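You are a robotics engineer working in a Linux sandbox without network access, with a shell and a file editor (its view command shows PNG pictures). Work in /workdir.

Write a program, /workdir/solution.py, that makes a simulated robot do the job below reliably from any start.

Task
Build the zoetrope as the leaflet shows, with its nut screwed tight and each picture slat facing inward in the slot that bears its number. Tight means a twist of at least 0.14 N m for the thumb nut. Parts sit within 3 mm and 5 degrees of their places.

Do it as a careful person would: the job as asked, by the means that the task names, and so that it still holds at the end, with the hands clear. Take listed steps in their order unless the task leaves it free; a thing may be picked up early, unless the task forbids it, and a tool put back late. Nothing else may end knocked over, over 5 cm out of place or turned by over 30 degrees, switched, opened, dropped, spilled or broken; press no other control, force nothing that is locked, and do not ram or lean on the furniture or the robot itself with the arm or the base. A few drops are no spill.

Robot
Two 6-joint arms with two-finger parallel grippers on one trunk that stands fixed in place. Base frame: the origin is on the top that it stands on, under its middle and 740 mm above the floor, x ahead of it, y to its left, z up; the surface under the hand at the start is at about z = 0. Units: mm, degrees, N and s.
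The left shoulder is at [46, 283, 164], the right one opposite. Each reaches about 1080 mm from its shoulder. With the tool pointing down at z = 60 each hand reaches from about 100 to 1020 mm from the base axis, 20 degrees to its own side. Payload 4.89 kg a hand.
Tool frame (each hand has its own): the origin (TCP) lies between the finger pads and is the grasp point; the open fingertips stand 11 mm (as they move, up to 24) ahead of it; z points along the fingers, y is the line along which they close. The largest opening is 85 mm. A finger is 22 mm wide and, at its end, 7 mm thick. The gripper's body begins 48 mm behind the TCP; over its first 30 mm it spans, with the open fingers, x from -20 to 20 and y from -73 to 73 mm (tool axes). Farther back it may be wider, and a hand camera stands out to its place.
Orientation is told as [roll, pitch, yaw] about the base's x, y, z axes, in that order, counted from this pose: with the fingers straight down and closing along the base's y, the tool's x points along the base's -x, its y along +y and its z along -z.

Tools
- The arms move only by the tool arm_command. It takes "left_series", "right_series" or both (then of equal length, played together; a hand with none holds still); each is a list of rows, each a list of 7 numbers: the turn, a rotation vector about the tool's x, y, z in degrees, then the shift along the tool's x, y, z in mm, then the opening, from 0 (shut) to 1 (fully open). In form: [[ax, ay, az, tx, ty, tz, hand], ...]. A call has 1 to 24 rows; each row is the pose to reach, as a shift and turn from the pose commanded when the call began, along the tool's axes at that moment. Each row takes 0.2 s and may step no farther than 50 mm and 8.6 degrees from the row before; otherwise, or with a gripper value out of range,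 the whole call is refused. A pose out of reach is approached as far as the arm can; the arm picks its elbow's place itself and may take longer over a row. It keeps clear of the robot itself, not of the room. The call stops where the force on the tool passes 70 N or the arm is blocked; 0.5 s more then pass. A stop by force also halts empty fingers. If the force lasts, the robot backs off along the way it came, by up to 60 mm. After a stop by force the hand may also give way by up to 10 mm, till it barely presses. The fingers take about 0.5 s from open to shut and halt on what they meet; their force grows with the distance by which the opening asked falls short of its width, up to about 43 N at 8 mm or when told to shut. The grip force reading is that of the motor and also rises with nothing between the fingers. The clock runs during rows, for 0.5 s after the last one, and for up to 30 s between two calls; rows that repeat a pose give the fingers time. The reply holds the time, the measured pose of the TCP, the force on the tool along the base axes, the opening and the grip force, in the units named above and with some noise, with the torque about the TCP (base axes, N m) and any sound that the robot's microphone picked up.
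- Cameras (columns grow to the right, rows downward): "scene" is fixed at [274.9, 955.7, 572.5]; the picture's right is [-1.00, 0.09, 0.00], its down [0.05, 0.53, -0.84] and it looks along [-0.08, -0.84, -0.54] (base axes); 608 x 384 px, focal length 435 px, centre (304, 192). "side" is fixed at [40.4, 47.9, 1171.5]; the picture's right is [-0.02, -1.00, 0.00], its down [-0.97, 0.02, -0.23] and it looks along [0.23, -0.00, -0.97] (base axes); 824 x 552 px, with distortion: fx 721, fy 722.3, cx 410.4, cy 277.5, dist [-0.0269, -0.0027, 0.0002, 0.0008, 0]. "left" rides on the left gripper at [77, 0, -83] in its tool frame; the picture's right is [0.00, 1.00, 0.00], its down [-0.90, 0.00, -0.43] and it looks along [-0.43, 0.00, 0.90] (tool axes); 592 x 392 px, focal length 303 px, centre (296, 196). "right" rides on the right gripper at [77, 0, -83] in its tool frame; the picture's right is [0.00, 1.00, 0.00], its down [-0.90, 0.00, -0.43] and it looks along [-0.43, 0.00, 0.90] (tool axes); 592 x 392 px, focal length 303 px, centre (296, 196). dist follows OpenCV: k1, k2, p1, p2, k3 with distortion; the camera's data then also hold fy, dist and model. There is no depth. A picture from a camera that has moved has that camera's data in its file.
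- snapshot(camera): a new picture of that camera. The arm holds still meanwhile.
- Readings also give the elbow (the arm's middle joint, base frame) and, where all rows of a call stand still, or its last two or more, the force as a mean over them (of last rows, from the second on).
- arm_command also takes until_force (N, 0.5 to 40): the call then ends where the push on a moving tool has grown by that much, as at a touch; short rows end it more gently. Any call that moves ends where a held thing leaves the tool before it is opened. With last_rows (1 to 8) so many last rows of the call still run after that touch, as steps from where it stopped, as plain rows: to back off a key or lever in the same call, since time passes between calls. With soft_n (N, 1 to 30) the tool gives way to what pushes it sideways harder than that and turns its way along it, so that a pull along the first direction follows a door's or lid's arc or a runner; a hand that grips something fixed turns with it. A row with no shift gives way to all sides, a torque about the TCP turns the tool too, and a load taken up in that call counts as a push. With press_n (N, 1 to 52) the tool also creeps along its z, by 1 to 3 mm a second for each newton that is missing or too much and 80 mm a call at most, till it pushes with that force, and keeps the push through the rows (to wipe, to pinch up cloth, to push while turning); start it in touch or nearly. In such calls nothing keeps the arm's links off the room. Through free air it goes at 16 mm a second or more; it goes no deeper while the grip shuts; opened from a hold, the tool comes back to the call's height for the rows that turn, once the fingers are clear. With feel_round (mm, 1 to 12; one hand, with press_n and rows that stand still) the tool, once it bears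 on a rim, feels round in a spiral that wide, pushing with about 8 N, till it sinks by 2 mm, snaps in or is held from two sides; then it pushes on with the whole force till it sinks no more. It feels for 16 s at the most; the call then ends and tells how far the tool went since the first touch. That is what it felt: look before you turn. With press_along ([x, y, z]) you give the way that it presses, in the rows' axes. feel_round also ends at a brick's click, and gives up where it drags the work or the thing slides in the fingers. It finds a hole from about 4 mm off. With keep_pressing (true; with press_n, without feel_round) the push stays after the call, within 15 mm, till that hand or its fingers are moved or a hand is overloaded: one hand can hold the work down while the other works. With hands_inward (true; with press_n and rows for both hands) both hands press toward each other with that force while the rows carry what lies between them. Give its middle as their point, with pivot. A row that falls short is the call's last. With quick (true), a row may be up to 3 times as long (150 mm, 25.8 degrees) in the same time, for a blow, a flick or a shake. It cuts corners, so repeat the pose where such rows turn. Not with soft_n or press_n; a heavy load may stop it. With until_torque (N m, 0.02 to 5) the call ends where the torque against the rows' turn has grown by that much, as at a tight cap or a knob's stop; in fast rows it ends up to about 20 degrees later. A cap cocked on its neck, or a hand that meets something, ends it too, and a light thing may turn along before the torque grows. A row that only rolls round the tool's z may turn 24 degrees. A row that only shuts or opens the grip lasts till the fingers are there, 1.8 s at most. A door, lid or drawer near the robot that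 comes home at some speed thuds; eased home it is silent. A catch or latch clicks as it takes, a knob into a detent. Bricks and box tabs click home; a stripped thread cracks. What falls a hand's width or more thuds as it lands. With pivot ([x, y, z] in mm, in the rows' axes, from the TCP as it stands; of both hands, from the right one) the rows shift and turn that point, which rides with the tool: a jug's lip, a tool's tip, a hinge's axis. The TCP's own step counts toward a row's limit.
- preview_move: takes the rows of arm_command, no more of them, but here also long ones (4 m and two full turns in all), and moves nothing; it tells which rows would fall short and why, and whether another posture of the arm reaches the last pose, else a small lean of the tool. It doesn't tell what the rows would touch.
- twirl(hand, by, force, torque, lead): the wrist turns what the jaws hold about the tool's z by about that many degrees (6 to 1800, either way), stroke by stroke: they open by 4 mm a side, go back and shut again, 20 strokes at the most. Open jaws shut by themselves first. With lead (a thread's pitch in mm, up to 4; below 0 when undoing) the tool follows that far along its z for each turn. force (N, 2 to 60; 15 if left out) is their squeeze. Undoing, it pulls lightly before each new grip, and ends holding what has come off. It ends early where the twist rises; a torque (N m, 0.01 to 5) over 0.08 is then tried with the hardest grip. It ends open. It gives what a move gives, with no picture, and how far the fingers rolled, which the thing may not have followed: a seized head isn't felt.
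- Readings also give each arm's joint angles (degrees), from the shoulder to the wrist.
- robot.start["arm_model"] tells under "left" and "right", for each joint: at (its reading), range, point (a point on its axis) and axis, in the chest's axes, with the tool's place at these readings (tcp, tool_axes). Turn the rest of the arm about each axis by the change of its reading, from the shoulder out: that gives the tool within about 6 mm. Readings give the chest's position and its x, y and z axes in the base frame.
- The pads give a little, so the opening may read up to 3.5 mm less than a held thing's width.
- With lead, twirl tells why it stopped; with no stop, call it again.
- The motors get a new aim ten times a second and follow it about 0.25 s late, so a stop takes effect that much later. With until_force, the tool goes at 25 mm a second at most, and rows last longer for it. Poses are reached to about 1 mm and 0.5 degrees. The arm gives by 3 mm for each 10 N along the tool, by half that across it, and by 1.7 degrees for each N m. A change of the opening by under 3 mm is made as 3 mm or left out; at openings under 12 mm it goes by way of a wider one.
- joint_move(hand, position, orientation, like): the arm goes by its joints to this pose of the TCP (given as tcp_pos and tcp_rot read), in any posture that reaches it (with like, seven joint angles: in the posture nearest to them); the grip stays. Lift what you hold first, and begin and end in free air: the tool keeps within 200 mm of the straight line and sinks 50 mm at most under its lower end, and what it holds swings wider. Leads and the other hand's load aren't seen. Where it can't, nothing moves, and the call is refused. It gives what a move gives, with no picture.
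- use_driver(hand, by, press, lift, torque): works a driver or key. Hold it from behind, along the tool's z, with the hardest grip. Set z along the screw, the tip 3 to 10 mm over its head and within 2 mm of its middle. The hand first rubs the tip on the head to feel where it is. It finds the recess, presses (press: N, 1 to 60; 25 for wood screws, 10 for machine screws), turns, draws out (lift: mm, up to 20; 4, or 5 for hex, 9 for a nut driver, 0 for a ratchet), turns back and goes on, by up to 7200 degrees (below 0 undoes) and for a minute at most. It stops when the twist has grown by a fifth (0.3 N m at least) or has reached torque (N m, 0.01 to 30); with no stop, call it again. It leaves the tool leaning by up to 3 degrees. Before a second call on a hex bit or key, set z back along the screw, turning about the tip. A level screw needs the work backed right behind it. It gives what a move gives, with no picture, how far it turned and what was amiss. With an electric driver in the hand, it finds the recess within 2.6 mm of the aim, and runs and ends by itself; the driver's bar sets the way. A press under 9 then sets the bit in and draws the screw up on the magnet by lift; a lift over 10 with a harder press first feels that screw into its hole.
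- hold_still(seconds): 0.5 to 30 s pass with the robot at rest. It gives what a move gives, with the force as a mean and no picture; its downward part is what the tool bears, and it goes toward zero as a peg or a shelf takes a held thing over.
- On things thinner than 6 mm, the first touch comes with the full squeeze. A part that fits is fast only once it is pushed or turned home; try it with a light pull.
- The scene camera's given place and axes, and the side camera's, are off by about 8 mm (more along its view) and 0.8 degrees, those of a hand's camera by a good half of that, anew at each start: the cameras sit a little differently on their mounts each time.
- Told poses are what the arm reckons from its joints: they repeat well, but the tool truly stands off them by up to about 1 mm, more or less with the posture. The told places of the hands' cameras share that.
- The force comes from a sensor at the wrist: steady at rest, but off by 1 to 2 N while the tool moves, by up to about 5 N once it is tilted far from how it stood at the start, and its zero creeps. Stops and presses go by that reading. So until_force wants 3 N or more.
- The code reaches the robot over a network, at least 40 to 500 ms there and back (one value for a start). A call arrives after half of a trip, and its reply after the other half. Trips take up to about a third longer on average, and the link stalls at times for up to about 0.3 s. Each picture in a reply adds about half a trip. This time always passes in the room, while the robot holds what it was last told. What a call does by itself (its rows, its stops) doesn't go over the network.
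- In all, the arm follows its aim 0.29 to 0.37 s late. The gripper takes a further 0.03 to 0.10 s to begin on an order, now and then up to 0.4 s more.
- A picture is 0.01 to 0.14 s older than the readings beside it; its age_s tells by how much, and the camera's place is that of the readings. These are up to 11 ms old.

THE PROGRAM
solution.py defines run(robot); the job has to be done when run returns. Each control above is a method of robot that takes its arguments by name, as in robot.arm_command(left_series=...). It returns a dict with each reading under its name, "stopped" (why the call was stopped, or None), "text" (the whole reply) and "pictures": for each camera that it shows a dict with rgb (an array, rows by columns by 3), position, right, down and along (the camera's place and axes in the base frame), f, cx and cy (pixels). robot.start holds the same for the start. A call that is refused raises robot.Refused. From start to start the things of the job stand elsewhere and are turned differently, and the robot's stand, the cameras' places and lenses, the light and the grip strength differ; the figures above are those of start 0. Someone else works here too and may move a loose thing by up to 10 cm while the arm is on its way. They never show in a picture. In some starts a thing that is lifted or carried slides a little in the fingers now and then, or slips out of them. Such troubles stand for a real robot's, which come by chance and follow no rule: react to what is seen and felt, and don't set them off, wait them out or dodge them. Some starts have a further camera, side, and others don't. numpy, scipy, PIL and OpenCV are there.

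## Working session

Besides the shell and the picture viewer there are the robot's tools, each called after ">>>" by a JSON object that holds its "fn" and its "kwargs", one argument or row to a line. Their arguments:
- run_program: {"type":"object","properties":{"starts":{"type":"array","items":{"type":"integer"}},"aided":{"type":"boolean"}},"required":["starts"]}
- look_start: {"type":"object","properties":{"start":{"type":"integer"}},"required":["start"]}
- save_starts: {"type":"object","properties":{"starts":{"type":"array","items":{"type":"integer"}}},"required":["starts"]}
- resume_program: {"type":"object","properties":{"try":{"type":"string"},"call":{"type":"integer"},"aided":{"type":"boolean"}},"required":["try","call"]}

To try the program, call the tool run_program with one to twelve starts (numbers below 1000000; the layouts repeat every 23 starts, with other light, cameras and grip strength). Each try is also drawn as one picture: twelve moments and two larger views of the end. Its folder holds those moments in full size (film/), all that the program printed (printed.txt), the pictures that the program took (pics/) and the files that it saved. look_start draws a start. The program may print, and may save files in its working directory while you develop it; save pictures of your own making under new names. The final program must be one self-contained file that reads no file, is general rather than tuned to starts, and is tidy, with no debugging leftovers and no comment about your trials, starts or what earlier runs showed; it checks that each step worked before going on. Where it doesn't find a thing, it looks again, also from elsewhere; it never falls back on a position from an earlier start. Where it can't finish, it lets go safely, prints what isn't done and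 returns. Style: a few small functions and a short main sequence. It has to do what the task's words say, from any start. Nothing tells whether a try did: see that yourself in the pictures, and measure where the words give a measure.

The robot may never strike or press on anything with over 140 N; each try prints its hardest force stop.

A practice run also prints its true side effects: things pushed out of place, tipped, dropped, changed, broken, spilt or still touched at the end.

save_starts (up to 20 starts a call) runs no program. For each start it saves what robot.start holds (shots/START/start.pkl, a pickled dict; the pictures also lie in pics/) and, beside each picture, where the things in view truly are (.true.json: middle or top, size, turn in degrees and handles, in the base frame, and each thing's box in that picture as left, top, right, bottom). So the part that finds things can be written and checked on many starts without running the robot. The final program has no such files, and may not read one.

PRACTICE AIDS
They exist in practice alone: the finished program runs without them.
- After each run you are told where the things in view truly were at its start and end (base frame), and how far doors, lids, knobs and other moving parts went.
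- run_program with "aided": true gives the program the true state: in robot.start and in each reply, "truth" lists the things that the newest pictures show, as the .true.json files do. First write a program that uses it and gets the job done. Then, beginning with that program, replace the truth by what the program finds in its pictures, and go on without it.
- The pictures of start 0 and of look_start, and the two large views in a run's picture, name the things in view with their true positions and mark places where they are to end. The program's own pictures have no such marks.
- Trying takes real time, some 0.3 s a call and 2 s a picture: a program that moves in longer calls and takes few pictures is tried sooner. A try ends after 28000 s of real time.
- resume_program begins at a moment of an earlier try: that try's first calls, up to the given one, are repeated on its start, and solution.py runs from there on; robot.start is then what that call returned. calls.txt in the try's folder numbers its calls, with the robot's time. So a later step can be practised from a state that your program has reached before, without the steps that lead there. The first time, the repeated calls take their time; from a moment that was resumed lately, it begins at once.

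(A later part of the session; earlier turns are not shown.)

View /workdir/v/a.png

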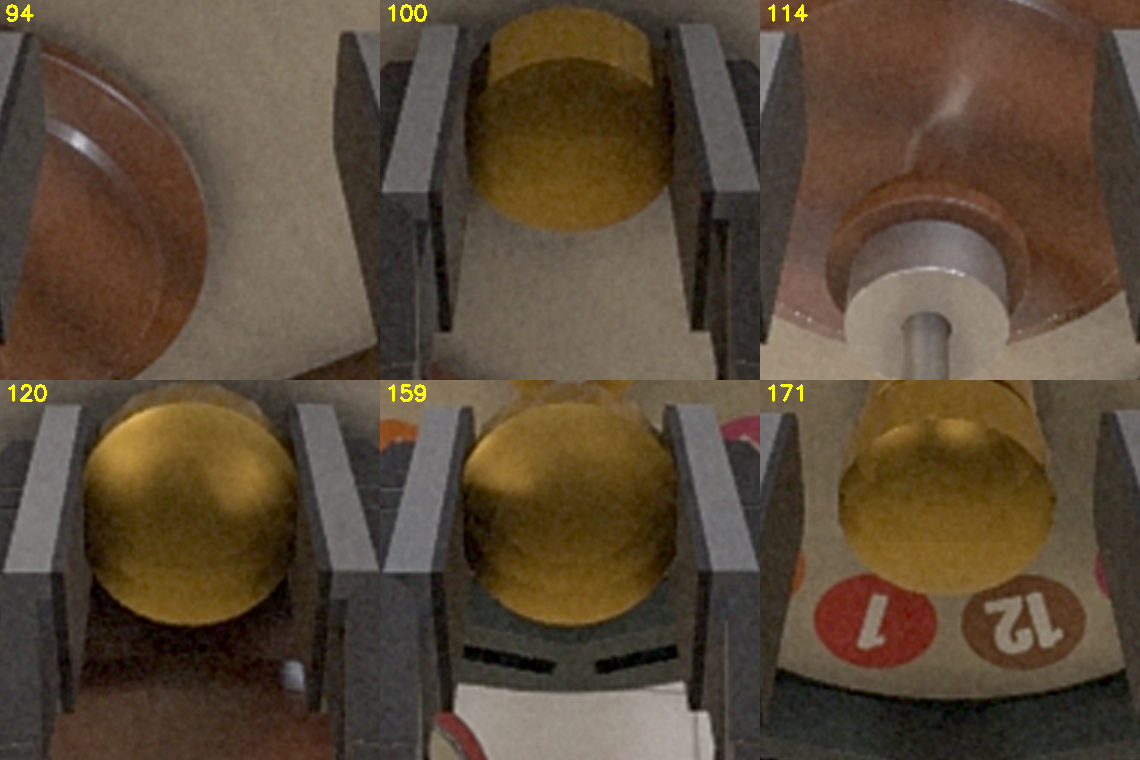

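```bash
cd /workdir; ls; wc -l src/*; cat src/p1*.py src/p2*.py
```

```text
build.py
cov.py
dbg.py
drops.py
ed.py
exp.py
exp2.py
exp3.py
exp_common.py
gap.py
gap2.py
gap3.py
gap4.py
hs.py
hs2.py
lay.py
lean.py
lf.py
lg.sh
lib0.py
lib1.py
meas.py
mont.py
mv.py
ob.py
off.py
pics
pv.py
resume.py
runs
shots
solution.py
src
src_before_fallen
src_v35
src_v43
src_v50
st.py
sta.py
start0
t1.py
t2.py
t3.py
t4.py
t5.py
tl.py
tp.py
tp2.py
v
   68 src/collect.py
   60 src/debug.py
   92 src/p1_geometry.py
  161 src/p2_models.py
  200 src/p3_vision.py
  126 src/p4_hand.py
  198 src/p5_bench.py
  697 src/p6_job.py
   47 src/p7_main.py
 1649 total
"""Builds the zoetrope: collar, drum and thumb nut on the spindle, twelve slats in their slots, hoop on top.

Only the hand cameras are used. Parts are found by matching edge models to the pictures.
Units: mm, degrees, N. A hand's pose is [x, y, z, yaw, pitch, roll]; a frame is a 4 x 4 matrix.
"""
import heapq
from collections import namedtuple
from copy import copy
from functools import partial
from itertools import product

import cv2
import numpy as np
from numpy.linalg import inv, norm
from scipy.optimize import linear_sum_assignment
from scipy.spatial.transform import Rotation


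class Trouble(Exception):
    """A step did not work."""


# ---------------------------------------------------------------- geometry

DOWN = np.diag([-1.0, 1.0, -1.0, 1.0])


def frame(x=0, y=0, z=0, yaw=0, pitch=0, roll=0):
    matrix = np.eye(4)
    matrix[:3, :3] = Rotation.from_euler("ZYX", [yaw, pitch, roll], degrees=True).as_matrix()
    matrix[:3, 3] = x, y, z
    return matrix


def tool_frame(pose):
    return frame(*pose) @ DOWN


def carry(matrix, points):
    return points @ matrix[:3, :3].T + matrix[:3, 3]


def wrap(angle):
    return (angle + 180) % 360 - 180


def yaw_of(matrix):
    return np.degrees(np.arctan2(matrix[1, 0], matrix[0, 0]))


def tilt_of(matrix):
    return np.degrees(np.arccos(np.clip(matrix[2, 2], -1, 1)))


def apart(a, b):
    return norm(a[:3, 3] - b[:3, 3])


def raised(pose, height):
    return pose + [0, 0, height, 0, 0, 0]


def box(x, y, z, radius=0):
    """A solid as (frame, half sizes, radius of its upright edges), from three spans."""
    spans = np.array([x, y, z], float)
    return frame(*spans.mean(1)), np.ptp(spans, axis=1) / 2, radius


def cylinder(radius, z):
    return box((-radius, radius), (-radius, radius), z, radius)


def placed(matrix, solids):
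    return [(matrix @ local, half, radius) for local, half, radius in solids]


def corners(solid):
    matrix, half, radius = solid
    angle = np.radians(np.arange(9, 360, 18))
    out = np.column_stack([np.cos(angle), np.sin(angle)])
    rim = np.sign(out) * (half[:2] - radius) + radius * out
    return carry(matrix, np.array([(x, y, z) for x, y in rim for z in (-half[2], half[2])]))


def distance(solid, points):
    """How far the nearest of the points is from the solid; below zero inside it."""
    matrix, half, radius = solid
    x, y, z = (np.abs((points - matrix[:3, 3]) @ matrix[:3, :3]) - half + [radius, radius, 0]).T
    side = np.hypot(np.maximum(x, 0), np.maximum(y, 0)) + np.minimum(np.maximum(x, y), 0) - radius
    return np.min(np.hypot(np.maximum(side, 0), np.maximum(z, 0)) + np.minimum(np.maximum(side, z), 0))


# ---------------------------------------------------------------- what the parts look like

COLOURS = np.log([(.93, .33, .33), (.97, .53, .27), (1.04, .81, .26), (.75, .86, .34), (.36, .72, .42),
                  (.26, .74, .82), (.24, .56, .90), (.34, .47, 1.08), (.54, .41, 1.04), (.75, .36, .85),
                  (.94, .39, .67), (.64, .45, .37)])  # of the numbers 1 to 12, against cream
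# A tint weighs the step in log colour from inside an edge to outside it; a clear edge gives 1 or more.
DARK, BROWN, RED = np.array([1., 1., 1.]), np.array([-3., 3.7, 0.]), np.array([-2., 2., 0.])
BRASS, STEEL, SLATE = np.array([0., -2.5, 2.5]), np.array([7., 0., -7.]), np.array([2.5, 0., -1.])


def edge(points, along, outward, tint, wall=0):
    """Rows of [point, tangent, outward normal, tint, height of the wall below that may stand in its way]."""
    columns = np.broadcast_arrays(points, along, outward, tint)
    return np.column_stack([*columns, np.full(len(points), wall)]).astype(float)


def ring(radius, z, tint, count=48, wall=0, at=(0, 0), inward=False):
    angle = 2 * np.pi * (np.arange(count) + .5) / count
    out = np.column_stack([np.cos(angle), np.sin(angle), 0 * angle])
    return edge(radius * out + [*at, z], np.cross([0, 0, 1], out), -out if inward else out, tint, wall)


def line(a, b, outward, tint, count, wall=0):
    a, b = np.array(a, float), np.array(b, float)
    return edge(a + np.outer((np.arange(count) + 1) / (count + 1), b - a), (b - a) / norm(b - a), outward, tint, wall)


def rectangle(x, y, z, tint, counts, wall=0):
    return np.vstack([line((s * x, -y, z), (s * x, y, z), (s, 0, 0), tint, counts[0], wall) for s in (-1, 1)]
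                     + [line((-x, s * y, z), (x, s * y, z), (0, s, 0), tint, counts[1], wall) for s in (-1, 1)])


def turned(edges, matrix):
    turn = matrix[:3, :3].T
    return np.hstack([carry(matrix, edges[:, :3]), edges[:, 3:6] @ turn, edges[:, 6:9] @ turn, edges[:, 9:]])


def against_cream(number):
    colour = COLOURS[number - 1]
    return -2.5 * colour / (colour @ colour)


def hue(number):
    """A tint that gives 1 for that number's colour and 0 for any grey."""
    colour = COLOURS[number - 1] - COLOURS[number - 1].mean()
    return colour / (colour @ colour)


def slot(number, radius=86, z=6):
    """In the drum's frame: where that number's slat stands, its x pointing outward."""
    return frame(yaw=30 - 30 * number) @ frame(radius, 0, z)


def drum_edges():
    discs = [turned(ring(12.1, 0, against_cream(n), 16), slot(n, 57.25)) for n in range(1, 13)]
    slots = [turned(rectangle(2.2, 18.3, 0, DARK, (5, 1)), slot(n, 86.3, 19.6)) for n in range(1, 13)]
    return np.vstack(discs + slots)


def band_edge(tint, count):
    """Where a slat's coloured band meets the cream field below it."""
    return line((-2, -17.5, 65.7), (-2, 17.5, 65.7), (0, 0, -1), tint, count)


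def slat_edges(number=None):
    """The picture side, which faces -x."""
    band = against_cream(number) if number else np.array([.7, 1., 1.])
    parts = [band_edge(band, 10), line((-2, -17.5, 94), (-2, 17.5, 94), (0, 0, 1), -DARK - (band - band.mean()), 10)]
    for s in (-1, 1):
        parts.append(line((-2, s * 17.5, 65.7), (-2, s * 17.5, 94), (0, s, 0), band.mean() - band, 8))
        parts.append(line((-2, s * 17.5, 22), (-2, s * 17.5, 65.7), (0, s, 0), -DARK, 12))
    return np.vstack(parts)


# A stray is a slat that has fallen over. Its frame lies in the middle of its underside.
LYING = frame(z=2, pitch=90) @ frame(z=-47.5)  # the slat's frame in it, face up and its top toward +x
STRAY_OUTLINE = rectangle(47.5, 18, 4, SLATE, (8, 14), wall=4)


def stray_picture(number):
    parts = [band_edge(against_cream(number), 8), line((-2, -17.5, 94), (-2, 17.5, 94), (0, 0, 1), -hue(number), 4)]
    for s in (-1, 1):
        parts.append(line((-2, s * 17.5, 65.7), (-2, s * 17.5, 94), (0, s, 0), -hue(number), 5))
        parts.append(line((-2, s * 17.5, 22), (-2, s * 17.5, 65.7), (0, s, 0), -DARK, 5))
    return np.vstack([turned(np.vstack(parts), LYING), STRAY_OUTLINE[STRAY_OUTLINE[:, 0] < -33]])


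EDGES = {
    "foot": ring(74.7, 9, BROWN, 96, wall=2),
    "collar": np.vstack([ring(18.3, 14, STEEL, 32), ring(5.2, 14, DARK, 16)]),
    "nut": ring(15, 16.5, BRASS, 32, wall=13),
    "drum": drum_edges(),
    "hoop": np.vstack([ring(96.8, 19.5, RED, 64, wall=21), ring(81.2, 21, RED, 64, wall=4, inward=True)]),
    "rack": rectangle(109, 57.5, 20, BROWN, (12, 22), wall=20),
}
RACK_SLOTS = [frame(x, y, 5) for x in (-95, 0, 95) for y in (-32, 32)]
RACK_FRONT = np.vstack([EDGES["rack"]] + [turned(slat_edges()[::2], place) for place in RACK_SLOTS])
DRUM_OUTLINE = np.vstack([ring(96, 19.6, DARK, 36, wall=19.6), ring(74, 6, -DARK, 36), ring(14, 26, BRASS, 8, wall=20)])


# ---------------------------------------------------------------- what takes up room

def points_of(*edges):
    return np.vstack(edges)[:, :3]


def rings(*circles, at=(0, 0)):
    return points_of(*(ring(radius, z, DARK, int(radius * .7) + 4, at=at) for radius, z in circles))


def grid(*axes):
    return np.array(np.meshgrid(*axes), float).reshape(3, -1).T


SURFACE = {
    "foot": rings((75, 11), (60, 20), (42, 30), (24, 38), (24, 50), *((5, z) for z in range(58, 101, 7))),
    "collar": rings((18, 14), (18, 5)),
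    "nut": rings((15, 16), (15, 5), (4, 19)),
    "drum": rings((96, 20), (96, 10), (96, 0), (78, 20), (14, 26)),
    "hoop": rings((97, 20), (97, 0), (80, 20), (80, 0)),
    "rack": np.vstack([points_of(rectangle(109, 57.5, 20, DARK, (14, 28))),
                       grid(np.linspace(-109, 109, 13), np.linspace(-57.5, 57.5, 7), [20])]),
    "slat": np.vstack([grid([-2, 2], range(-18, 19, 6), [0, 95]), grid([-2, 2], [-18, 18], range(7, 95, 8))]),
}
SOLID = {
    "foot": [cylinder(75, (0, 20)), cylinder(24, (0, 50)), cylinder(5, (0, 100))],
    "collar": [cylinder(18, (0, 14))], "nut": [cylinder(15, (0, 19))],
    "drum": [cylinder(96, (0, 20))], "hoop": [cylinder(97, (0, 20))],
    "rack": [box((-109, 109), (-57.5, 57.5), (0, 20))], "slat": [box((-2, 2), (-18, 18), (0, 95))],
}
SURFACE["stray"], SOLID["stray"] = carry(LYING, SURFACE["slat"]), placed(LYING, SOLID["slat"])
STRAY_SWEEP = box((-47.5, 47.5), (-18, 18), (4, 26))  # what stands in here stops a sliding stray
FIXTURES = np.vstack([
    grid(range(-45, 76, 10), range(-35, 36, 10), range(5, 116, 22)),  # the camera mast's clamp
    rings((50, 10), (50, 30), *((30, z) for z in range(130, 500, 20))),  # the mast
    *(rings(*((78, z) for z in range(10, 250, 25)), at=(60, y)) for y in (-420, 420)),  # the arms' bases
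])
LEAFLET_SIDE = grid([450], range(-350, 431, 20), range(0, 261, 20)) @ [[1, 0, 0], [0, 1, 0], [.6, 0, 1]]
HAND_BODY = [box((-20, 20), (-73, 73), (-78, -48)), cylinder(44, (-140, -78)), cylinder(58, (-300, -140)),
             box((-65, -30), (-25, 25), (-125, -80)), box((30, 94), (-16, 16), (-104, -70))]
SHOULDER = cylinder(80, (0, 210))


def fingers(gap):
    half = gap / 2
    tip = finger_tip(gap)
    return [box((-x, x), (side * inner, side * outer), z) for side in (-1, 1) for x, inner, outer, z in (
        (11, half, half + 8, (tip - 38, tip)), (11, half, half + 15, (tip - 45, tip - 18)),
        (18, half, half + 24, (-48, tip - 38)), (18, half, half / 2 + 48, (-48, tip / 2 - 44)))]


def finger_tip(gap):
    """How far ahead of the TCP the fingertips stand at that opening."""
    return np.sqrt(57 ** 2 - (gap / 2 - 7) ** 2) - 33.2


def kind_of(name):
    """Slats go by their numbers, other things by their names."""
    return "slat" if isinstance(name, int) else name.split()[-1]
```

```bash
cd /workdir; cat src/p3*.py src/p4*.py
```

```text
# ---------------------------------------------------------------- seeing

CAMERA = frame(76.84, 0, -83.14, 90, 0, -25.55)  # in the tool's frame
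MOUNT_PLAY = np.array([5, 5, 7, .5, .5, .5])  # how far a camera may sit off, in its own axes
ON_TABLE = np.array([20, 20, 0, 10, 0, 0])  # how far a fit may move a thing: x, y, z, yaw, pitch, roll


class View:
    """A hand camera's picture in log colour, with a mask of what is hidden."""

    def __init__(self, hand, picture, screens):
        self.hand, self.focal = hand, picture["f"]
        self.centre = np.array([picture["cx"], picture["cy"]]) - .5
        axes = Rotation.from_matrix(np.transpose([picture[k] for k in ("right", "down", "along")])).as_matrix()
        self.tool = hand.tool()
        self.tool[:3, :3] = axes @ CAMERA[:3, :3].T
        self.image = np.log(cv2.GaussianBlur(picture["rgb"].astype(np.float32), (0, 0), .7) + 6)
        self.fingers = self.mask(placed(self.tool, fingers(hand.read("finger_gap"))))
        self.hidden = self.fingers | self.mask(screens)

    def unscreened(self):
        """The same picture, for what isn't behind the slats."""
        view = copy(self)
        view.hidden = self.fingers
        return view

    def eye(self):
        return (self.tool @ CAMERA @ self.hand.mount)[:3, 3]

    def project(self, points, mount=None):
        local = carry(inv(self.tool @ CAMERA @ (self.hand.mount if mount is None else mount)), points)
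        return self.focal * local[..., :2] / np.maximum(local[..., 2:], 5) + self.centre

    def mask(self, solids):
        mask = np.zeros(self.image.shape[:2], np.uint8)
        for solid in solids:
            cv2.fillConvexPoly(mask, cv2.convexHull(self.project(corners(solid)).round().astype(np.int32)), 1)
        mask[[0, -1]] = mask[:, [0, -1]] = 1
        return cv2.dilate(mask, np.ones((7, 7), np.uint8)) > 0

    def lookup(self, table, pixels):
        column, row = np.moveaxis(pixels.round().astype(int), -1, 0)
        return table[np.clip(row, 0, table.shape[0] - 1), np.clip(column, 0, table.shape[1] - 1)]

    def sample(self, pixels):
        return cv2.remap(self.image, pixels.astype(np.float32), None, cv2.INTER_LINEAR, borderMode=cv2.BORDER_REPLICATE)

    def colour(self, points):
        """The median log colour at those of the points that show, or None."""
        pixels = self.project(points)
        shown = ~self.lookup(self.hidden, pixels)
        return np.median(self.lookup(self.image, pixels[shown]), 0) if shown.mean() > .5 else None


def outline(edges, eye):
    """The edges' points as seen from the eye: where a wall faces it, the foot of that wall."""
    facing = ((eye[..., None, :] - edges[:, :3]) * edges[:, 6:9]).sum(-1) > 0
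    return edges[:, :3] - (facing * edges[:, 12])[..., None] * [0, 0, 1]


def scan(view, edges, base, shifts, width):
    """For each shift of the base frame, the share of the edges that the picture bears out."""
    edges = turned(edges, base)
    points = outline(edges, view.eye() - shifts) + shifts[:, None]
    inner, outer = (view.project(points + side * width * edges[:, 6:9]) for side in (-1, 1))
    shown = ~view.lookup(view.hidden, inner) & ~view.lookup(view.hidden, outer)
    step = ((view.lookup(view.image, outer) - view.lookup(view.image, inner)) * edges[:, 9:12]).sum(-1)
    return (np.clip(step, -.5, 1) * shown).sum(1) / np.maximum(shown.sum(1), .5 * len(edges))


def search(view, edges, base, span, step, yaws=(0,), allowed=None):
    """The best matching frame within a span (x, y) of the base frame, and its score."""
    axes = [np.arange(-reach, reach + .1, step) for reach in span]
    shifts = np.array(np.meshgrid(*axes, [0])).reshape(3, -1).T
    if allowed:
        shifts = shifts[allowed(shifts + base[:3, 3])]
    best = -1, base
    for yaw in yaws:
        for part in np.array_split(shifts, len(shifts) // 2000 + 1) if len(shifts) else ():
            scores = scan(view, edges, base @ frame(yaw=yaw), part, max(1.5, .9 * step))
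            if scores.max() > best[0]:
                best = scores.max(), frame(*part[scores.argmax()]) @ base @ frame(yaw=yaw)
    return best


def match(view, edges, matrix, reach):
    """Pairs each visible model point with the clearest fitting edge within reach (pixels) along its normal."""
    points = outline(edges, carry(inv(matrix), view.eye()))
    pixels, ahead, beyond = (view.project(carry(matrix, points + shift)) for shift in (0, edges[:, 3:6], edges[:, 6:9]))
    along = (ahead - pixels) / norm(ahead - pixels, axis=1, keepdims=True)
    normal = along[:, ::-1] * [-1, 1]
    normal *= np.sign(((beyond - pixels) * normal).sum(1, keepdims=True))
    offsets = np.arange(-reach - 1, reach + 1.1, .25)
    across = pixels[:, None] + offsets[:, None] * normal[:, None]
    profile = sum(view.sample(across + side * along[:, None]) for side in (-1, 0, 1)) / 3
    slope = ((profile[:, 8:] - profile[:, :-8]) * edges[:, None, 9:12]).sum(-1)
    peak = np.clip(slope.argmax(1), 1, slope.shape[1] - 2)
    before, top, after = (slope[np.arange(len(peak)), peak + k] for k in (-1, 0, 1))
    offset = offsets[4:][peak] + .125 * (before - after) / np.minimum(before - 2 * top + after, -1e-6)
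    shown = ~view.lookup(view.hidden, pixels)
    good = shown & (top > .25) & (top >= before) & (top >= after)
    return points[good], (pixels + offset[:, None] * normal)[good], normal[good], shown.sum()


def fit(views, edges, start, freedom, reach=6, tune=False):
    """Moves a model from its start until it lies on edges within reach (pixels); with tune, the camera's mount too.

    Returns the frame and the share of the visible model points that lie on an edge.
    """
    hand = views[0].hand
    scale = np.r_[freedom, MOUNT_PLAY * tune]
    free = np.flatnonzero(scale)
    state = np.zeros(12)

    def misses(state, pairs):
        matrix, mount = start @ frame(*state[:6]), frame(*state[6:]) if tune else hand.mount
        return np.concatenate([((view.project(carry(matrix, points), mount) - pixels) * normals).sum(1)
                               for view, (points, pixels, normals, _) in zip(views, pairs)])

    for reach in [r for r in (20, 14, 10, 6, 4, 2.5, 2) if r <= reach]:
        if tune:
            hand.mount = frame(*state[6:])
        pairs = [match(view, edges, start @ frame(*state[:6]), reach) for view in views]
        for _ in range(4):
            miss = misses(state, pairs)
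            slopes = np.transpose([(misses(state + .01 * np.eye(12)[k], pairs) - miss) / .01 for k in free])
            weighted = slopes.T / (1 + (miss / (reach / 4)) ** 2)
            prior = scale[free] ** -2.0
            state[free] -= np.linalg.solve(weighted @ slopes + np.diag(prior), weighted @ miss + prior * state[free])
    if tune:
        hand.mount = frame(*state[6:])
    shown = max(sum(pair[3] for pair in pairs), .3 * len(edges) * len(views))
    return start @ frame(*state[:6]), (np.abs(misses(state, pairs)) < 1).sum() / shown


def unlikeness(colour):
    """How far a log colour, taken against cream, is from each number's colour."""
    difference = colour - COLOURS
    return norm(difference - .7 * difference.mean(1, keepdims=True), axis=1)


def number_drum(view, drum):
    """Turns the drum's frame by whole slots until each disc has its number's colour."""
    cream = view.colour(carry(drum, ring(36, 6, DARK)[:, :3]))
    discs = [view.colour(carry(drum @ slot(n, 57.25), ring(10, 0, DARK, 16)[:, :3])) for n in range(1, 13)]
    costs = np.r_[0, np.full(11, .6)]  # on scant evidence the numbering stays
    for k, colour in enumerate(discs):
        if colour is not None and cream is not None:
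            costs += np.roll(np.minimum(unlikeness(colour - cream), .6), -k)
    return drum @ frame(yaw=30 * costs.argmin())


def band_colour(views, slat):
    """The log colour, against the cream below it, where the slat's band should be; zero if that doesn't show."""
    patches = [carry(slat, grid([-2], (-14, -12, 12, 14), zs)) for zs in (range(70, 91, 4), range(48, 63, 3))]
    colours = [band - cream for view in views for band, cream in [map(view.colour, patches)]
               if band is not None and cream is not None]
    return np.mean(colours, 0) if colours else np.zeros(3)


def see_tipped(views, number, slat):
    """The frame of a slat near that one which has tipped sideways but still stands, and how sure that is."""
    middle = frame(z=47.5)
    edges = turned(stray_picture(number), inv(LYING @ middle))
    starts = [(*search(view, turned(edges, frame(roll=roll)), frame(*(slat @ middle)[:2, 3], height, yaw_of(slat)),
                       (39, 120), 3, (-10, 0, 10)), roll)
              for view in views for roll in range(-120, 121, 10) if roll for height in (25, 40, 55)]
    fits = [fit(views, edges, start @ frame(roll=roll), np.full(6, 20), 10)
            for _, start, roll in sorted(starts, key=lambda start: -start[0])[:12]]
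    standing = [(tipped, support) for found, support in fits for tipped in [found @ inv(middle)]
                if abs(tipped[2, 0]) < .2 and tilt_of(tipped) > 6 and carry(tipped, SURFACE["slat"])[:, 2].min() > -8
                and unlikeness(band_colour(views, tipped))[number - 1] < .35]
    return max(standing, key=lambda found: found[1], default=(slat, 0))


def fit_stray(views, number, start):
    """From a rough frame: how sure it is that the slat lies there, its frame, and whether it lies face up."""
    found, support = fit(views, STRAY_OUTLINE, fit(views, STRAY_OUTLINE, start, np.full(6, 20))[0], np.full(6, 20))
    for end in (found, found @ frame(yaw=180)):
        if band_colour(views, end @ LYING) @ hue(number) > .45:
            found, support = fit(views, stray_picture(number), end, np.full(6, 20))
            return support + .15, found, True
    return support, found, False


def see_stray(views, number, place):
    """The best such fit round a place: flat ones are tried first, then ever steeper ones."""
    fits = []
    for slope, height in ((0, 12), (25, 35), (-25, 35), (50, 50), (-50, 50)):
        for view, edges in product(views, (STRAY_OUTLINE, stray_picture(number))):
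            start = search(view, turned(edges[::2], frame(pitch=slope)), frame(*place[:2, 3], height), (140, 140), 4,
                           range(0, 360, 8), lambda points: ~view.lookup(view.hidden, view.project(points)))[1]
            fits.append(fit_stray(views, number, start @ frame(pitch=slope)))
            note("stray", slope, fits[-1][2], fits[-1][1], fits[-1][0])
        best = max(fits, key=lambda found: found[0])
        if best[0] > .75:
            break
    return best


# ---------------------------------------------------------------- moving

def waypoints(start, poses, step, turn):
    """Poses along straight lines, no more than step (mm) and turn (degrees) apart."""
    path = []
    for pose in poses:
        change = pose - start
        count = int(max(1, np.ceil(norm(change[:3]) / step), np.ceil(np.abs(change[3:]).sum() / turn)))
        path += [start + change * (k + 1) / count for k in range(count)]
        start = pose
    return path


class Hand:
    """One arm with its gripper and camera. Both hands share the newest readings, and where each load slipped."""

    def __init__(self, robot, side, readings, slips):
        self.robot, self.side, self.readings, self.slips = robot, side, readings, slips
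        self.sign = 1 if side == "left" else -1
        self.base = np.array([60, 420 * self.sign, 164])
        self.rest = np.array([520, 350, 380, 0, 0, 0] if side == "left" else [450, -300, 380, 0, 0, 0], float)
        self.mount, self.calibrated = np.eye(4), False  # how the camera sits off its usual place
        self.gap = 85  # the opening asked for
        self.load = self.grip = None  # what it holds, and that thing's frame in the tool's

    def read(self, name):
        return self.readings[f"{self.side}_{name}"]

    def pose(self):
        """The measured pose; its yaw counts whole turns as the last joint does."""
        roll, pitch, yaw = self.read("tcp_rot")
        joints = self.read("joint angles")
        turned_to = self.sign * (joints[6] - joints[0])
        return np.array([*self.read("tcp_pos"), turned_to + wrap(yaw - turned_to), pitch, roll])

    def tool(self):
        return tool_frame(self.pose())

    def wrist(self, tool):
        """Where the wrist is from the arm's base, seen from above, with the tool in that frame."""
        return (carry(tool, np.array([0, 0, -242])) - self.base)[:2]

    def heading(self, tool):
        """Where the arm then points."""
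        x, y = self.wrist(tool)
        return np.degrees(np.arctan2(y, x) + self.sign * np.arcsin(127 / max(np.hypot(x, y), 127)))

    def pose_for(self, tool):
        """The pose of a tool frame, with the yaw that the last joint can take."""
        yaw, pitch, roll = Rotation.from_matrix((tool @ DOWN)[:3, :3]).as_euler("ZYX", degrees=True)
        heading = self.heading(tool)
        return np.array([*tool[:3, 3], heading + wrap(yaw - heading), pitch, roll])

    def twist(self, pose):
        return abs(pose[3] - self.heading(tool_frame(pose)))

    def width(self):
        """The widest that the fingers will stand on the next move."""
        return max(self.gap, self.read("finger_gap"))

    def solids(self, pose, gap):
        tool = tool_frame(pose)
        shoulder = frame(*self.base, self.heading(tool) - 90 * self.sign, 90)
        return placed(tool, fingers(gap) + HAND_BODY), placed(shoulder, [SHOULDER])

    def rows(self, origin, path):
        rows = [np.zeros(7)]
        for pose in path:
            step = inv(tool_frame(origin)) @ tool_frame(pose)
            turn = Rotation.from_matrix(step[:3, :3]).as_rotvec(degrees=True)
            if norm(turn - rows[-1][:3]) > 180:  # the same turn, counted on past half a turn
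                turn -= 360 * turn / norm(turn)
            rows.append(np.r_[turn, step[:3, 3], self.gap / 85])
        return {f"{self.side}_series": [row.tolist() for row in rows[1:]]}

    def call(self, control, **arguments):
        reply = getattr(self.robot, control)(**arguments)
        self.readings.update(reply)
        return reply["stopped"]

    def reaches(self, poses):
        rows = self.rows(self.pose(), waypoints(self.pose(), poses, 400, 80))
        return "every row is in reach" in self.robot.preview_move(**rows)["text"]

    def move(self, *poses, step=45):
        """Through free air, a step (mm) to a row; anything else is trouble."""
        origin = self.pose()
        path = waypoints(origin, poses, step, 8.4)
        for part in (path[first:first + 20] for first in range(0, len(path), 20)):
            stopped = self.call("arm_command", **self.rows(origin, part))
            origin = part[-1]
            self.check_load()
            if stopped:
                raise Trouble(f"the {self.side} arm stopped: {stopped}")
        if np.abs(self.pose() - poses[-1]).max() > 5:
            raise Trouble(f"the {self.side} arm fell short of its aim")

    def feel(self, pose, force, step=10):
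        """Slowly toward a pose; True if it touched something on the way."""
        path = waypoints(self.pose(), [pose], step, 4)
        stopped = self.call("arm_command", **self.rows(self.pose(), path), until_force=force)
        note("feel", self.side, self.pose() - pose, self.read("ft_force"), stopped)
        self.check_load()
        return bool(stopped)

    def stay(self, **manner):
        return self.call("arm_command", **self.rows(self.pose(), [self.pose()] * 3), **manner)

    def set_gap(self, gap):
        self.gap = gap
        self.stay()

    def release(self, gap):
        self.load = self.grip = None
        self.set_gap(gap)

    def holds(self, name):
        return abs(self.read("finger_gap") - GRIPS[kind_of(name)].width) < 2.5

    def check_load(self):
        if self.load and not self.holds(self.load):
            name, self.load = self.load, None
            self.slips[name] = self.tool()
            raise Trouble(f"the {kind_of(name)} slipped out of the fingers")
```

```bash
cd /workdir; cat src/p5*.py src/p7*.py src/debug.py drops.py
```

```text
# ---------------------------------------------------------------- the bench: where things are, and how to get there

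Grip = namedtuple("Grip", "width opening")  # the fingers' gap when they hold it, and when they pass it
GRIPS = {"collar": Grip(35, 52), "nut": Grip(29.5, 44), "drum": Grip(27.5, 48), "hoop": Grip(16.5, 40),
         "slat": Grip(4, 20), "stray": Grip(35.5, 47)}
ROUGH = dict(EDGES, foot=EDGES["foot"][::3], drum=DRUM_OUTLINE, hoop=EDGES["hoop"][::2])
LOOKOUTS = {"left": [(420, 300, 380, 0, 25), (330, 90, 330, 0, 25), (360, 330, 350, -70, 20), (300, 60, 300, -150, 10)],
            "right": [(420, -170, 380, 0, 25), (330, 50, 330, 0, 25), (360, -280, 350, 70, 20), (300, 0, 300, 150, 10)]}


class Bench:
    def __init__(self, robot):
        self.robot = robot
        readings, self.slips = dict(robot.start), {}
        self.hands = self.left, self.right = [Hand(robot, side, readings, self.slips) for side in ("left", "right")]
        self.things = {}  # name: frame; of a thing in a hand, where it was taken from
        self.built = []  # the parts that are put together
        self.missing = None  # the slat that is not in its rack

    def put(self, name, matrix):
        """Notes where a thing is; what is built moves as one."""
        if name in self.built:
            shift = matrix @ inv(self.things[name])
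            self.things.update({part: shift @ self.things[part] for part in self.built})
        self.things[name] = matrix

    def holder(self, name):
        return next((hand for hand in self.hands if hand.load == name), None)

    def standing(self, ignore=()):
        return [(kind_of(name), matrix) for name, matrix in self.things.items()
                if name not in (*ignore, self.missing) and not self.holder(name)]

    def other(self, hand):
        return self.right if hand is self.left else self.left

    def surfaces(self, ignore=()):
        return np.vstack([[9999, 0, 0]] + [carry(matrix, SURFACE[kind]) for kind, matrix in self.standing(ignore)])

    def fixtures(self):
        """What else to keep clear of; where a stray lies on the leaflet's side, that side begins beyond it."""
        beyond = carry(self.things.get("stray", np.eye(4)), SURFACE["stray"])[:, 0].max() - LEAFLET_SIDE[0, 0]
        return np.vstack([FIXTURES, LEAFLET_SIDE + [max(beyond, 0), 0, 0]])

    def clearance(self, hand, poses, gap=None, ignore=(), lifts=(0,)):
        """The least room that the hand, its load and the arm's shoulder have at these poses, raised by each lift."""
        things = self.surfaces(ignore)
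        everything = np.vstack([things, self.fixtures()])
        least = np.inf
        for pose in (raised(pose, lift) for pose in poses for lift in lifts):
            body, shoulder = hand.solids(pose, hand.width() if gap is None else gap)
            body += placed(tool_frame(pose) @ hand.grip, SOLID[kind_of(hand.load)]) if hand.load else []
            near = np.vstack([[9999, 0, 0], everything[norm(everything - pose[:3], axis=1) < 260]])
            least = min(least, distance(shoulder[0], things), *(distance(solid, near) for solid in body))
        return least

    def route(self, hand, target):
        """Up, across and down: the lowest way with room to spare, or at least as much as it begins with; else None.

        Where a tilted hand would swing out too far, it crosses upright.
        """
        start, best = hand.pose(), None
        for upright in (False, True):
            for lift in range(0, 300, 25):
                height = max(start[2], target[2]) + lift
                up, over = (raised(pose, height - pose[2]) for pose in (start, target))
                way = [up, *(np.r_[pose[:4], 0, 0] for pose in (up, over) if upright), over]
                room = self.clearance(hand, waypoints(up, way, 20, 15))
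                if best is None or room > best[0] + 3:
                    best = room, [start, *way, target]
                if room > 22 or height > 330:
                    break
            room, way = best
            if room > 3 or room > self.clearance(hand, way[1:2]) - 1:
                return [pose for before, pose in zip(way, way[1:-1])
                        if min(norm(pose - before), norm(pose - target)) > 1] + [target]

    def go(self, hand, target):
        way = self.route(hand, target)
        if way is None:
            raise Trouble(f"there is no clear way for the {hand.side} hand")
        for pose in way:  # leg by leg: an arm that has fallen short of one must not go on with the next
            hand.move(pose)

    def park(self, hand):
        if norm(hand.pose()[:3] - hand.rest[:3]) > 10:
            self.go(hand, np.r_[hand.rest[:4], hand.pose()[4:] if hand.load else (0, 0)])

    def make_way(self, hand):
        if self.other(hand).load != "stray":
            self.park(self.other(hand))

    def travel(self, hand, target):
        self.make_way(hand)
        self.go(hand, target)

    def choose(self, options, room, what):
        """The cheapest of (cost, hand, poses, ...) that has room and is in reach; tight ones count as dearer."""
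        queue = [(option[0], k, None, option) for k, option in enumerate(options)
                 if all(option[1].twist(pose) < 166 for pose in option[2])]
        heapq.heapify(queue)
        while queue:
            cost, k, space, option = heapq.heappop(queue)
            hand, poses = option[1:3]
            if space is None:
                space = room(hand, poses)
                if space > 2:
                    heapq.heappush(queue, (cost + 3 * max(0, 12 - space), k, space, option))
                continue
            self.make_way(hand)
            first, last = raised(poses[0], 100), raised(poses[-1], 100)
            if self.route(hand, first) and hand.reaches([first, *poses, last]):
                note("chose", what, hand.side, poses[0], "cost", cost, "room", space)
                return option[1:]
            note("unreachable", hand.side, poses)
        raise Trouble(f"there is no way to {what}")

    def look(self, hand):
        picture = self.robot.snapshot(camera=hand.side)["pictures"][hand.side]
        slats = [placed(matrix, SOLID[kind])[0] for kind, matrix in self.standing() if kind == "slat"]
        return View(hand, picture, slats)

    def look_from(self, hand, poses):
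        """A picture from the first of these poses that will do."""
        options = [(5 * k, hand, [hand.pose_for(tool_frame(pose))]) for k, pose in enumerate(poses)]
        _, (pose,) = self.choose(options, self.clearance, "get a view")
        self.travel(hand, pose)
        return self.look(hand)

    def measure(self, view, name, span=40):
        """Updates a thing's frame from a picture, if it shows near where it was; tells whether it did."""
        kind, found = kind_of(name), self.things[name]
        if kind == "slat":
            found, support = fit([view.unscreened()], slat_edges(name), found, [5, 5, 0, 0, 0, 0])
        else:
            found = search(view, ROUGH[kind], found, (span, span), 3)[1]
            found = search(view, ROUGH[kind], found, (3, 3), 1)[1]
            if kind == "drum":
                found = number_drum(view, search(view, EDGES[kind], found, (2, 2), 2, range(-14, 16, 2))[1])
            freedom = [20, 20, 0 if view.hand.calibrated else 10, 10 * (kind == "drum"), 0, 0]
            found, support = fit([view], EDGES[kind], found, freedom, 6 if view.hand.calibrated else 20)
            found[2, 3] = self.things[name][2, 3]
        note("measure", name, view.hand.side, found, "support", support, "moved", apart(found, self.things[name]))
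        if support > .4:
            self.put(name, found)
        return support > .4

    def spot(self, view, name):
        """Looks for a thing all over the table in one picture; tells whether it is there."""
        kind, built = kind_of(name), name in self.built
        taken = [(matrix, SOLID[other][0]) for other, matrix in self.standing(self.built if built else [name])
                 if other in ("drum", "rack", "foot")]

        def allowed(points):
            free = (norm(points[:, :2], axis=1) > 55) & (np.abs(points[:, 1]) < 680)  # not on the camera mast
            for matrix, (_, half, radius) in taken:
                local = np.abs(carry(inv(matrix), points)[:, :2])
                free &= norm(local, axis=1) > radius if radius else (local > half[:2]).any(1)
            return free & (np.sign(points[:, 1] - 85) == view.hand.sign if kind == "rack" else True)

        step = {"collar": 3, "nut": 4, "rack": 6}.get(kind, 5)
        middle = frame(240, view.eye()[1], self.things[name][2, 3] if built else 0)
        yaws = range(-20, 21, 5) if kind == "rack" else (0,)
        score, found = search(view, ROUGH[kind], middle, (300, 420), step, yaws, allowed)
        note("spot", name, view.hand.side, found, score)
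        if score > {"collar": .72, "nut": .8}.get(kind, .6):
            self.put(name, found)
            return True
        return False

    def find(self, name, hands):
        """Looks for a thing from one lookout after another."""
        if kind_of(name) == "slat":
            self.missing = name
            raise Trouble(f"slat {name} is not in its rack")
        for poses in zip(*(LOOKOUTS[hand.side] for hand in hands)):
            for hand, pose in zip(hands, poses):
                if self.spot(self.look_from(hand, [np.r_[pose, 0]]), name):
                    return
        raise Trouble(f"the {name} is nowhere to be seen")

    def nearest_hands(self, name, loads=()):
        """The hands that are free or hold one of these loads, the one on the thing's side first."""
        side = self.things[name][1, 3] - 40
        return sorted((hand for hand in self.hands if hand.load in (None, *loads)), key=lambda hand: -hand.sign * side)

    def inspect(self, hand, name, viewpoints):
        """Measures a thing from close by, searching for it if it is no longer there; returns the picture."""
        for _ in range(3):
            before = self.things[name]
            view = self.look_from(hand, viewpoints(before))
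            if not self.measure(view, name):
                self.find(name, sorted(self.nearest_hands(name, ["nut"]), key=lambda other: other is not hand))
            elif apart(before, self.things[name]) < 25:
                return view
        raise Trouble(f"the {name} can't be made out")


# ---------------------------------------------------------------- the job

STEPS = [("finding the parts", survey), ("the collar", mount_collar), ("the drum", mount_drum),
         ("starting the nut", start_nut), ("tightening the nut", tighten_nut), ("tuning the cameras", tune_cameras),
         *((f"slat {number}", partial(set_slat, number=number)) for number in (10, 11, 12, 1, 2, 3, 4, 5, 6, 7, 8, 9)),
         ("the hoop", mount_hoop), ("standing the slats upright", true_up)]


def back_off(bench):
    for hand in bench.hands:
        if hand.pose()[2] < 220:
            hand.feel(raised(hand.pose(), 40), 20)


def attempt(bench, step, tries=10):
    """Runs a step, anew after each trouble; returns the last trouble if it never works."""
    reason = None
    for _ in range(tries):
        try:
            if reason:
                back_off(bench)
            step(bench)
            return None
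        except Exception as trouble:
            note("TROUBLE", repr(trouble) if isinstance(trouble, Trouble) else "BUG " + traceback.format_exc()[-600:], [bench.look(hand) and 0 for hand in bench.hands])
            reason = trouble
    return reason


def clear_hands(bench):
    for hand in bench.hands:
        if hand.load:
            set_down(bench, hand)
    for hand in bench.hands:
        bench.park(hand)


def run(robot):
    bench = Bench(robot)
    for done, (what, step) in enumerate(STEPS):
        note("STEP", what)
        reason = attempt(bench, step)
        if reason:
            print(f"Stopped because {reason}. Not done:", ", ".join(what for what, _ in STEPS[done:]))
            break
    if attempt(bench, clear_hands):
        print("The hands could not be cleared.")


# ---- development only
import pickle, traceback, time
LOGF = None; PICS = []; CLOCK = [0]; TRUTH = {}; STATES = {}
def _fmt(a):
    if isinstance(a, np.ndarray) and a.shape == (4, 4):
        return "<" + _fmt(np.r_[a[:3, 3], Rotation.from_matrix(a[:3, :3]).as_euler("ZYX", degrees=True)]) + ">"
    if isinstance(a, (np.ndarray, list, tuple)): return "[" + " ".join(_fmt(x) for x in a) + "]"
    if isinstance(a, (float, np.floating)): return f"{a:.2f}" if abs(a) < 10 else f"{a:.1f}"
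    return str(a)
def note(*a):
    if a[0] == "found stray":
        a += ("TRUE", [(t["centre"], t["yaw"], t["tilt"]) for t in PICS[-1]["truth"] or [] if "slat" in t["name"] and t["centre"][2] < 110 and (abs(t["centre"][2] - 53) > 1.5 or t["tilt"] > 5)])
    LOGF.write(f"{CLOCK[0]:.0f} #{CLOCK[1]} " + " ".join(_fmt(x) for x in a) + "\n"); LOGF.flush()
def _inhand(o, always):
    for h in BENCH[0].hands:
        if h.load and o.get("truth") and h.grip is not None:
            est = h.tool() @ h.grip; k = kind_of(h.load); mid = carry(est, np.array([0, 0, {"slat": 47.5, "drum": 13, "collar": 7, "hoop": 10, "nut": 8, "foot": 50, "stray": 2}[k]]))
            ts = [t for t in o["truth"] if k.replace("stray", "slat") in t["name"].split()]
            if ts:
                t = min(ts, key=lambda t: norm(t["centre"] - mid)); d = h.tool()[:3, :3].T @ (t["centre"] - mid)
                bad = norm(d) > 2 or (k != "stray" and abs(t["tilt"] - tilt_of(est)) > 1.6)
                if bad or always: note("truth-in-hand" + ("!!" if bad else ""), h.load, d, "tilt", t["tilt"], tilt_of(est), "at", h.pose()[:3], "gap", h.read("finger_gap"))
class Spy:
    def __init__(s, robot):
        s.robot = robot; s.start = robot.start; s.Refused = robot.Refused; s.state = dict(robot.start)
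    def __getattr__(s, name):
        def call(**kw):
            o = getattr(s.robot, name)(**kw)
            CLOCK[1] += 1
            if "t" in o: CLOCK[0] = o["t"]
            if name == "snapshot":
                PICS.append(dict(call=CLOCK[1], side=kw["camera"], pic=o["pictures"][kw["camera"]], truth=o.get("truth"), tag="",
                                 state={k: v for k, v in s.state.items() if k not in ("pictures", "truth", "arm_model")},
                                 things=dict(BENCH[0].things), built=list(BENCH[0].built), hands={h.side: (h.mount.copy(), h.load, None if h.grip is None else h.grip.copy(), np.zeros(3)) for h in BENCH[0].hands}))
                _inhand(o, True)
            elif name != "preview_move":
                s.state.update(o)
                if BENCH: BENCH[0].left.readings.update(o); _inhand(o, False)
                extra = [l for l in o["text"].split("\n") if l and not l.startswith(("left", "right", "chest", "t:")) and not (l.startswith("stopped") and "touch" in l)]
                if extra and not ("until_force" in kw and len(extra) == 1 and o["stopped"]): note("reply", name, extra)
            elif "every row" not in o["text"]: note("preview", o["text"][:200].replace("\n", " "))
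            return o
        return call
BENCH = []
_init = Bench.__init__
def _spy_init(self, robot):
    _init(self, robot); BENCH[:] = [self]
Bench.__init__ = _spy_init
_run = run
def run(robot):
    global LOGF
    LOGF = open("log.txt", "w"); CLOCK[:] = [0, 0]; t = time.process_time()
    try: _run(Spy(robot))
    except Exception: print(traceback.format_exc()[-900:])
    finally:
        note("END cpu", time.process_time() - t)
        for p in PICS: p["pic"] = dict(p["pic"], rgb=cv2.imencode(".png", p["pic"]["rgb"])[1])
        pickle.dump(PICS, open("pics.pkl", "wb"))

# development only: lets some slats go just above the rack, to practise the recovery
RNG = []; DROPPED = set()
_pick_up = pick_up
def pick_up(bench, hand, name, place, grasp):
    if not RNG: RNG.append(np.random.default_rng(int(abs(bench.things["foot"][:2, 3]).sum() * 1000)))
    rng = RNG[0]
    if kind_of(name) != "slat" or name in DROPPED or rng.random() > .3:
        DROPPED.add(name)
        return _pick_up(bench, hand, name, place, grasp)
    DROPPED.add(name)
    reach_for(bench, hand, name, hand.pose_for(bench.things[name] @ grasp))
    close_on(hand, name, bench.things[name], grasp)
    hand.move(raised(hand.pose(), 18))
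    off = frame(rng.uniform(-4, 4), rng.uniform(-6, 6), rng.uniform(0, 12), rng.uniform(-4, 4), rng.uniform(-5, 5), rng.uniform(-6, 6))
    hand.move(hand.pose_for(bench.things[name] @ frame(z=18) @ off @ grasp))
    hand.load = None; hand.gap = 30
    hand.move(raised(hand.pose(), 5), raised(hand.pose(), 45), step=12)
    bench.slips[name] = hand.tool(); hand.set_gap(30)
    o = hand.readings
    note("DROPPED", name, off, bench.things[name][:2, 3], [(t["centre"], t["yaw"], t["tilt"]) for t in o.get("truth", []) if "slat" in t["name"] and norm(t["centre"][:2] - bench.things[name][:2, 3]) < 150 and t["centre"][2] < 110 and (abs(t["centre"][2] - 53) > 1.5 or t["tilt"] > 5)])
    raise Trouble("let go")
STEPS[:] = STEPS[:-2]
```

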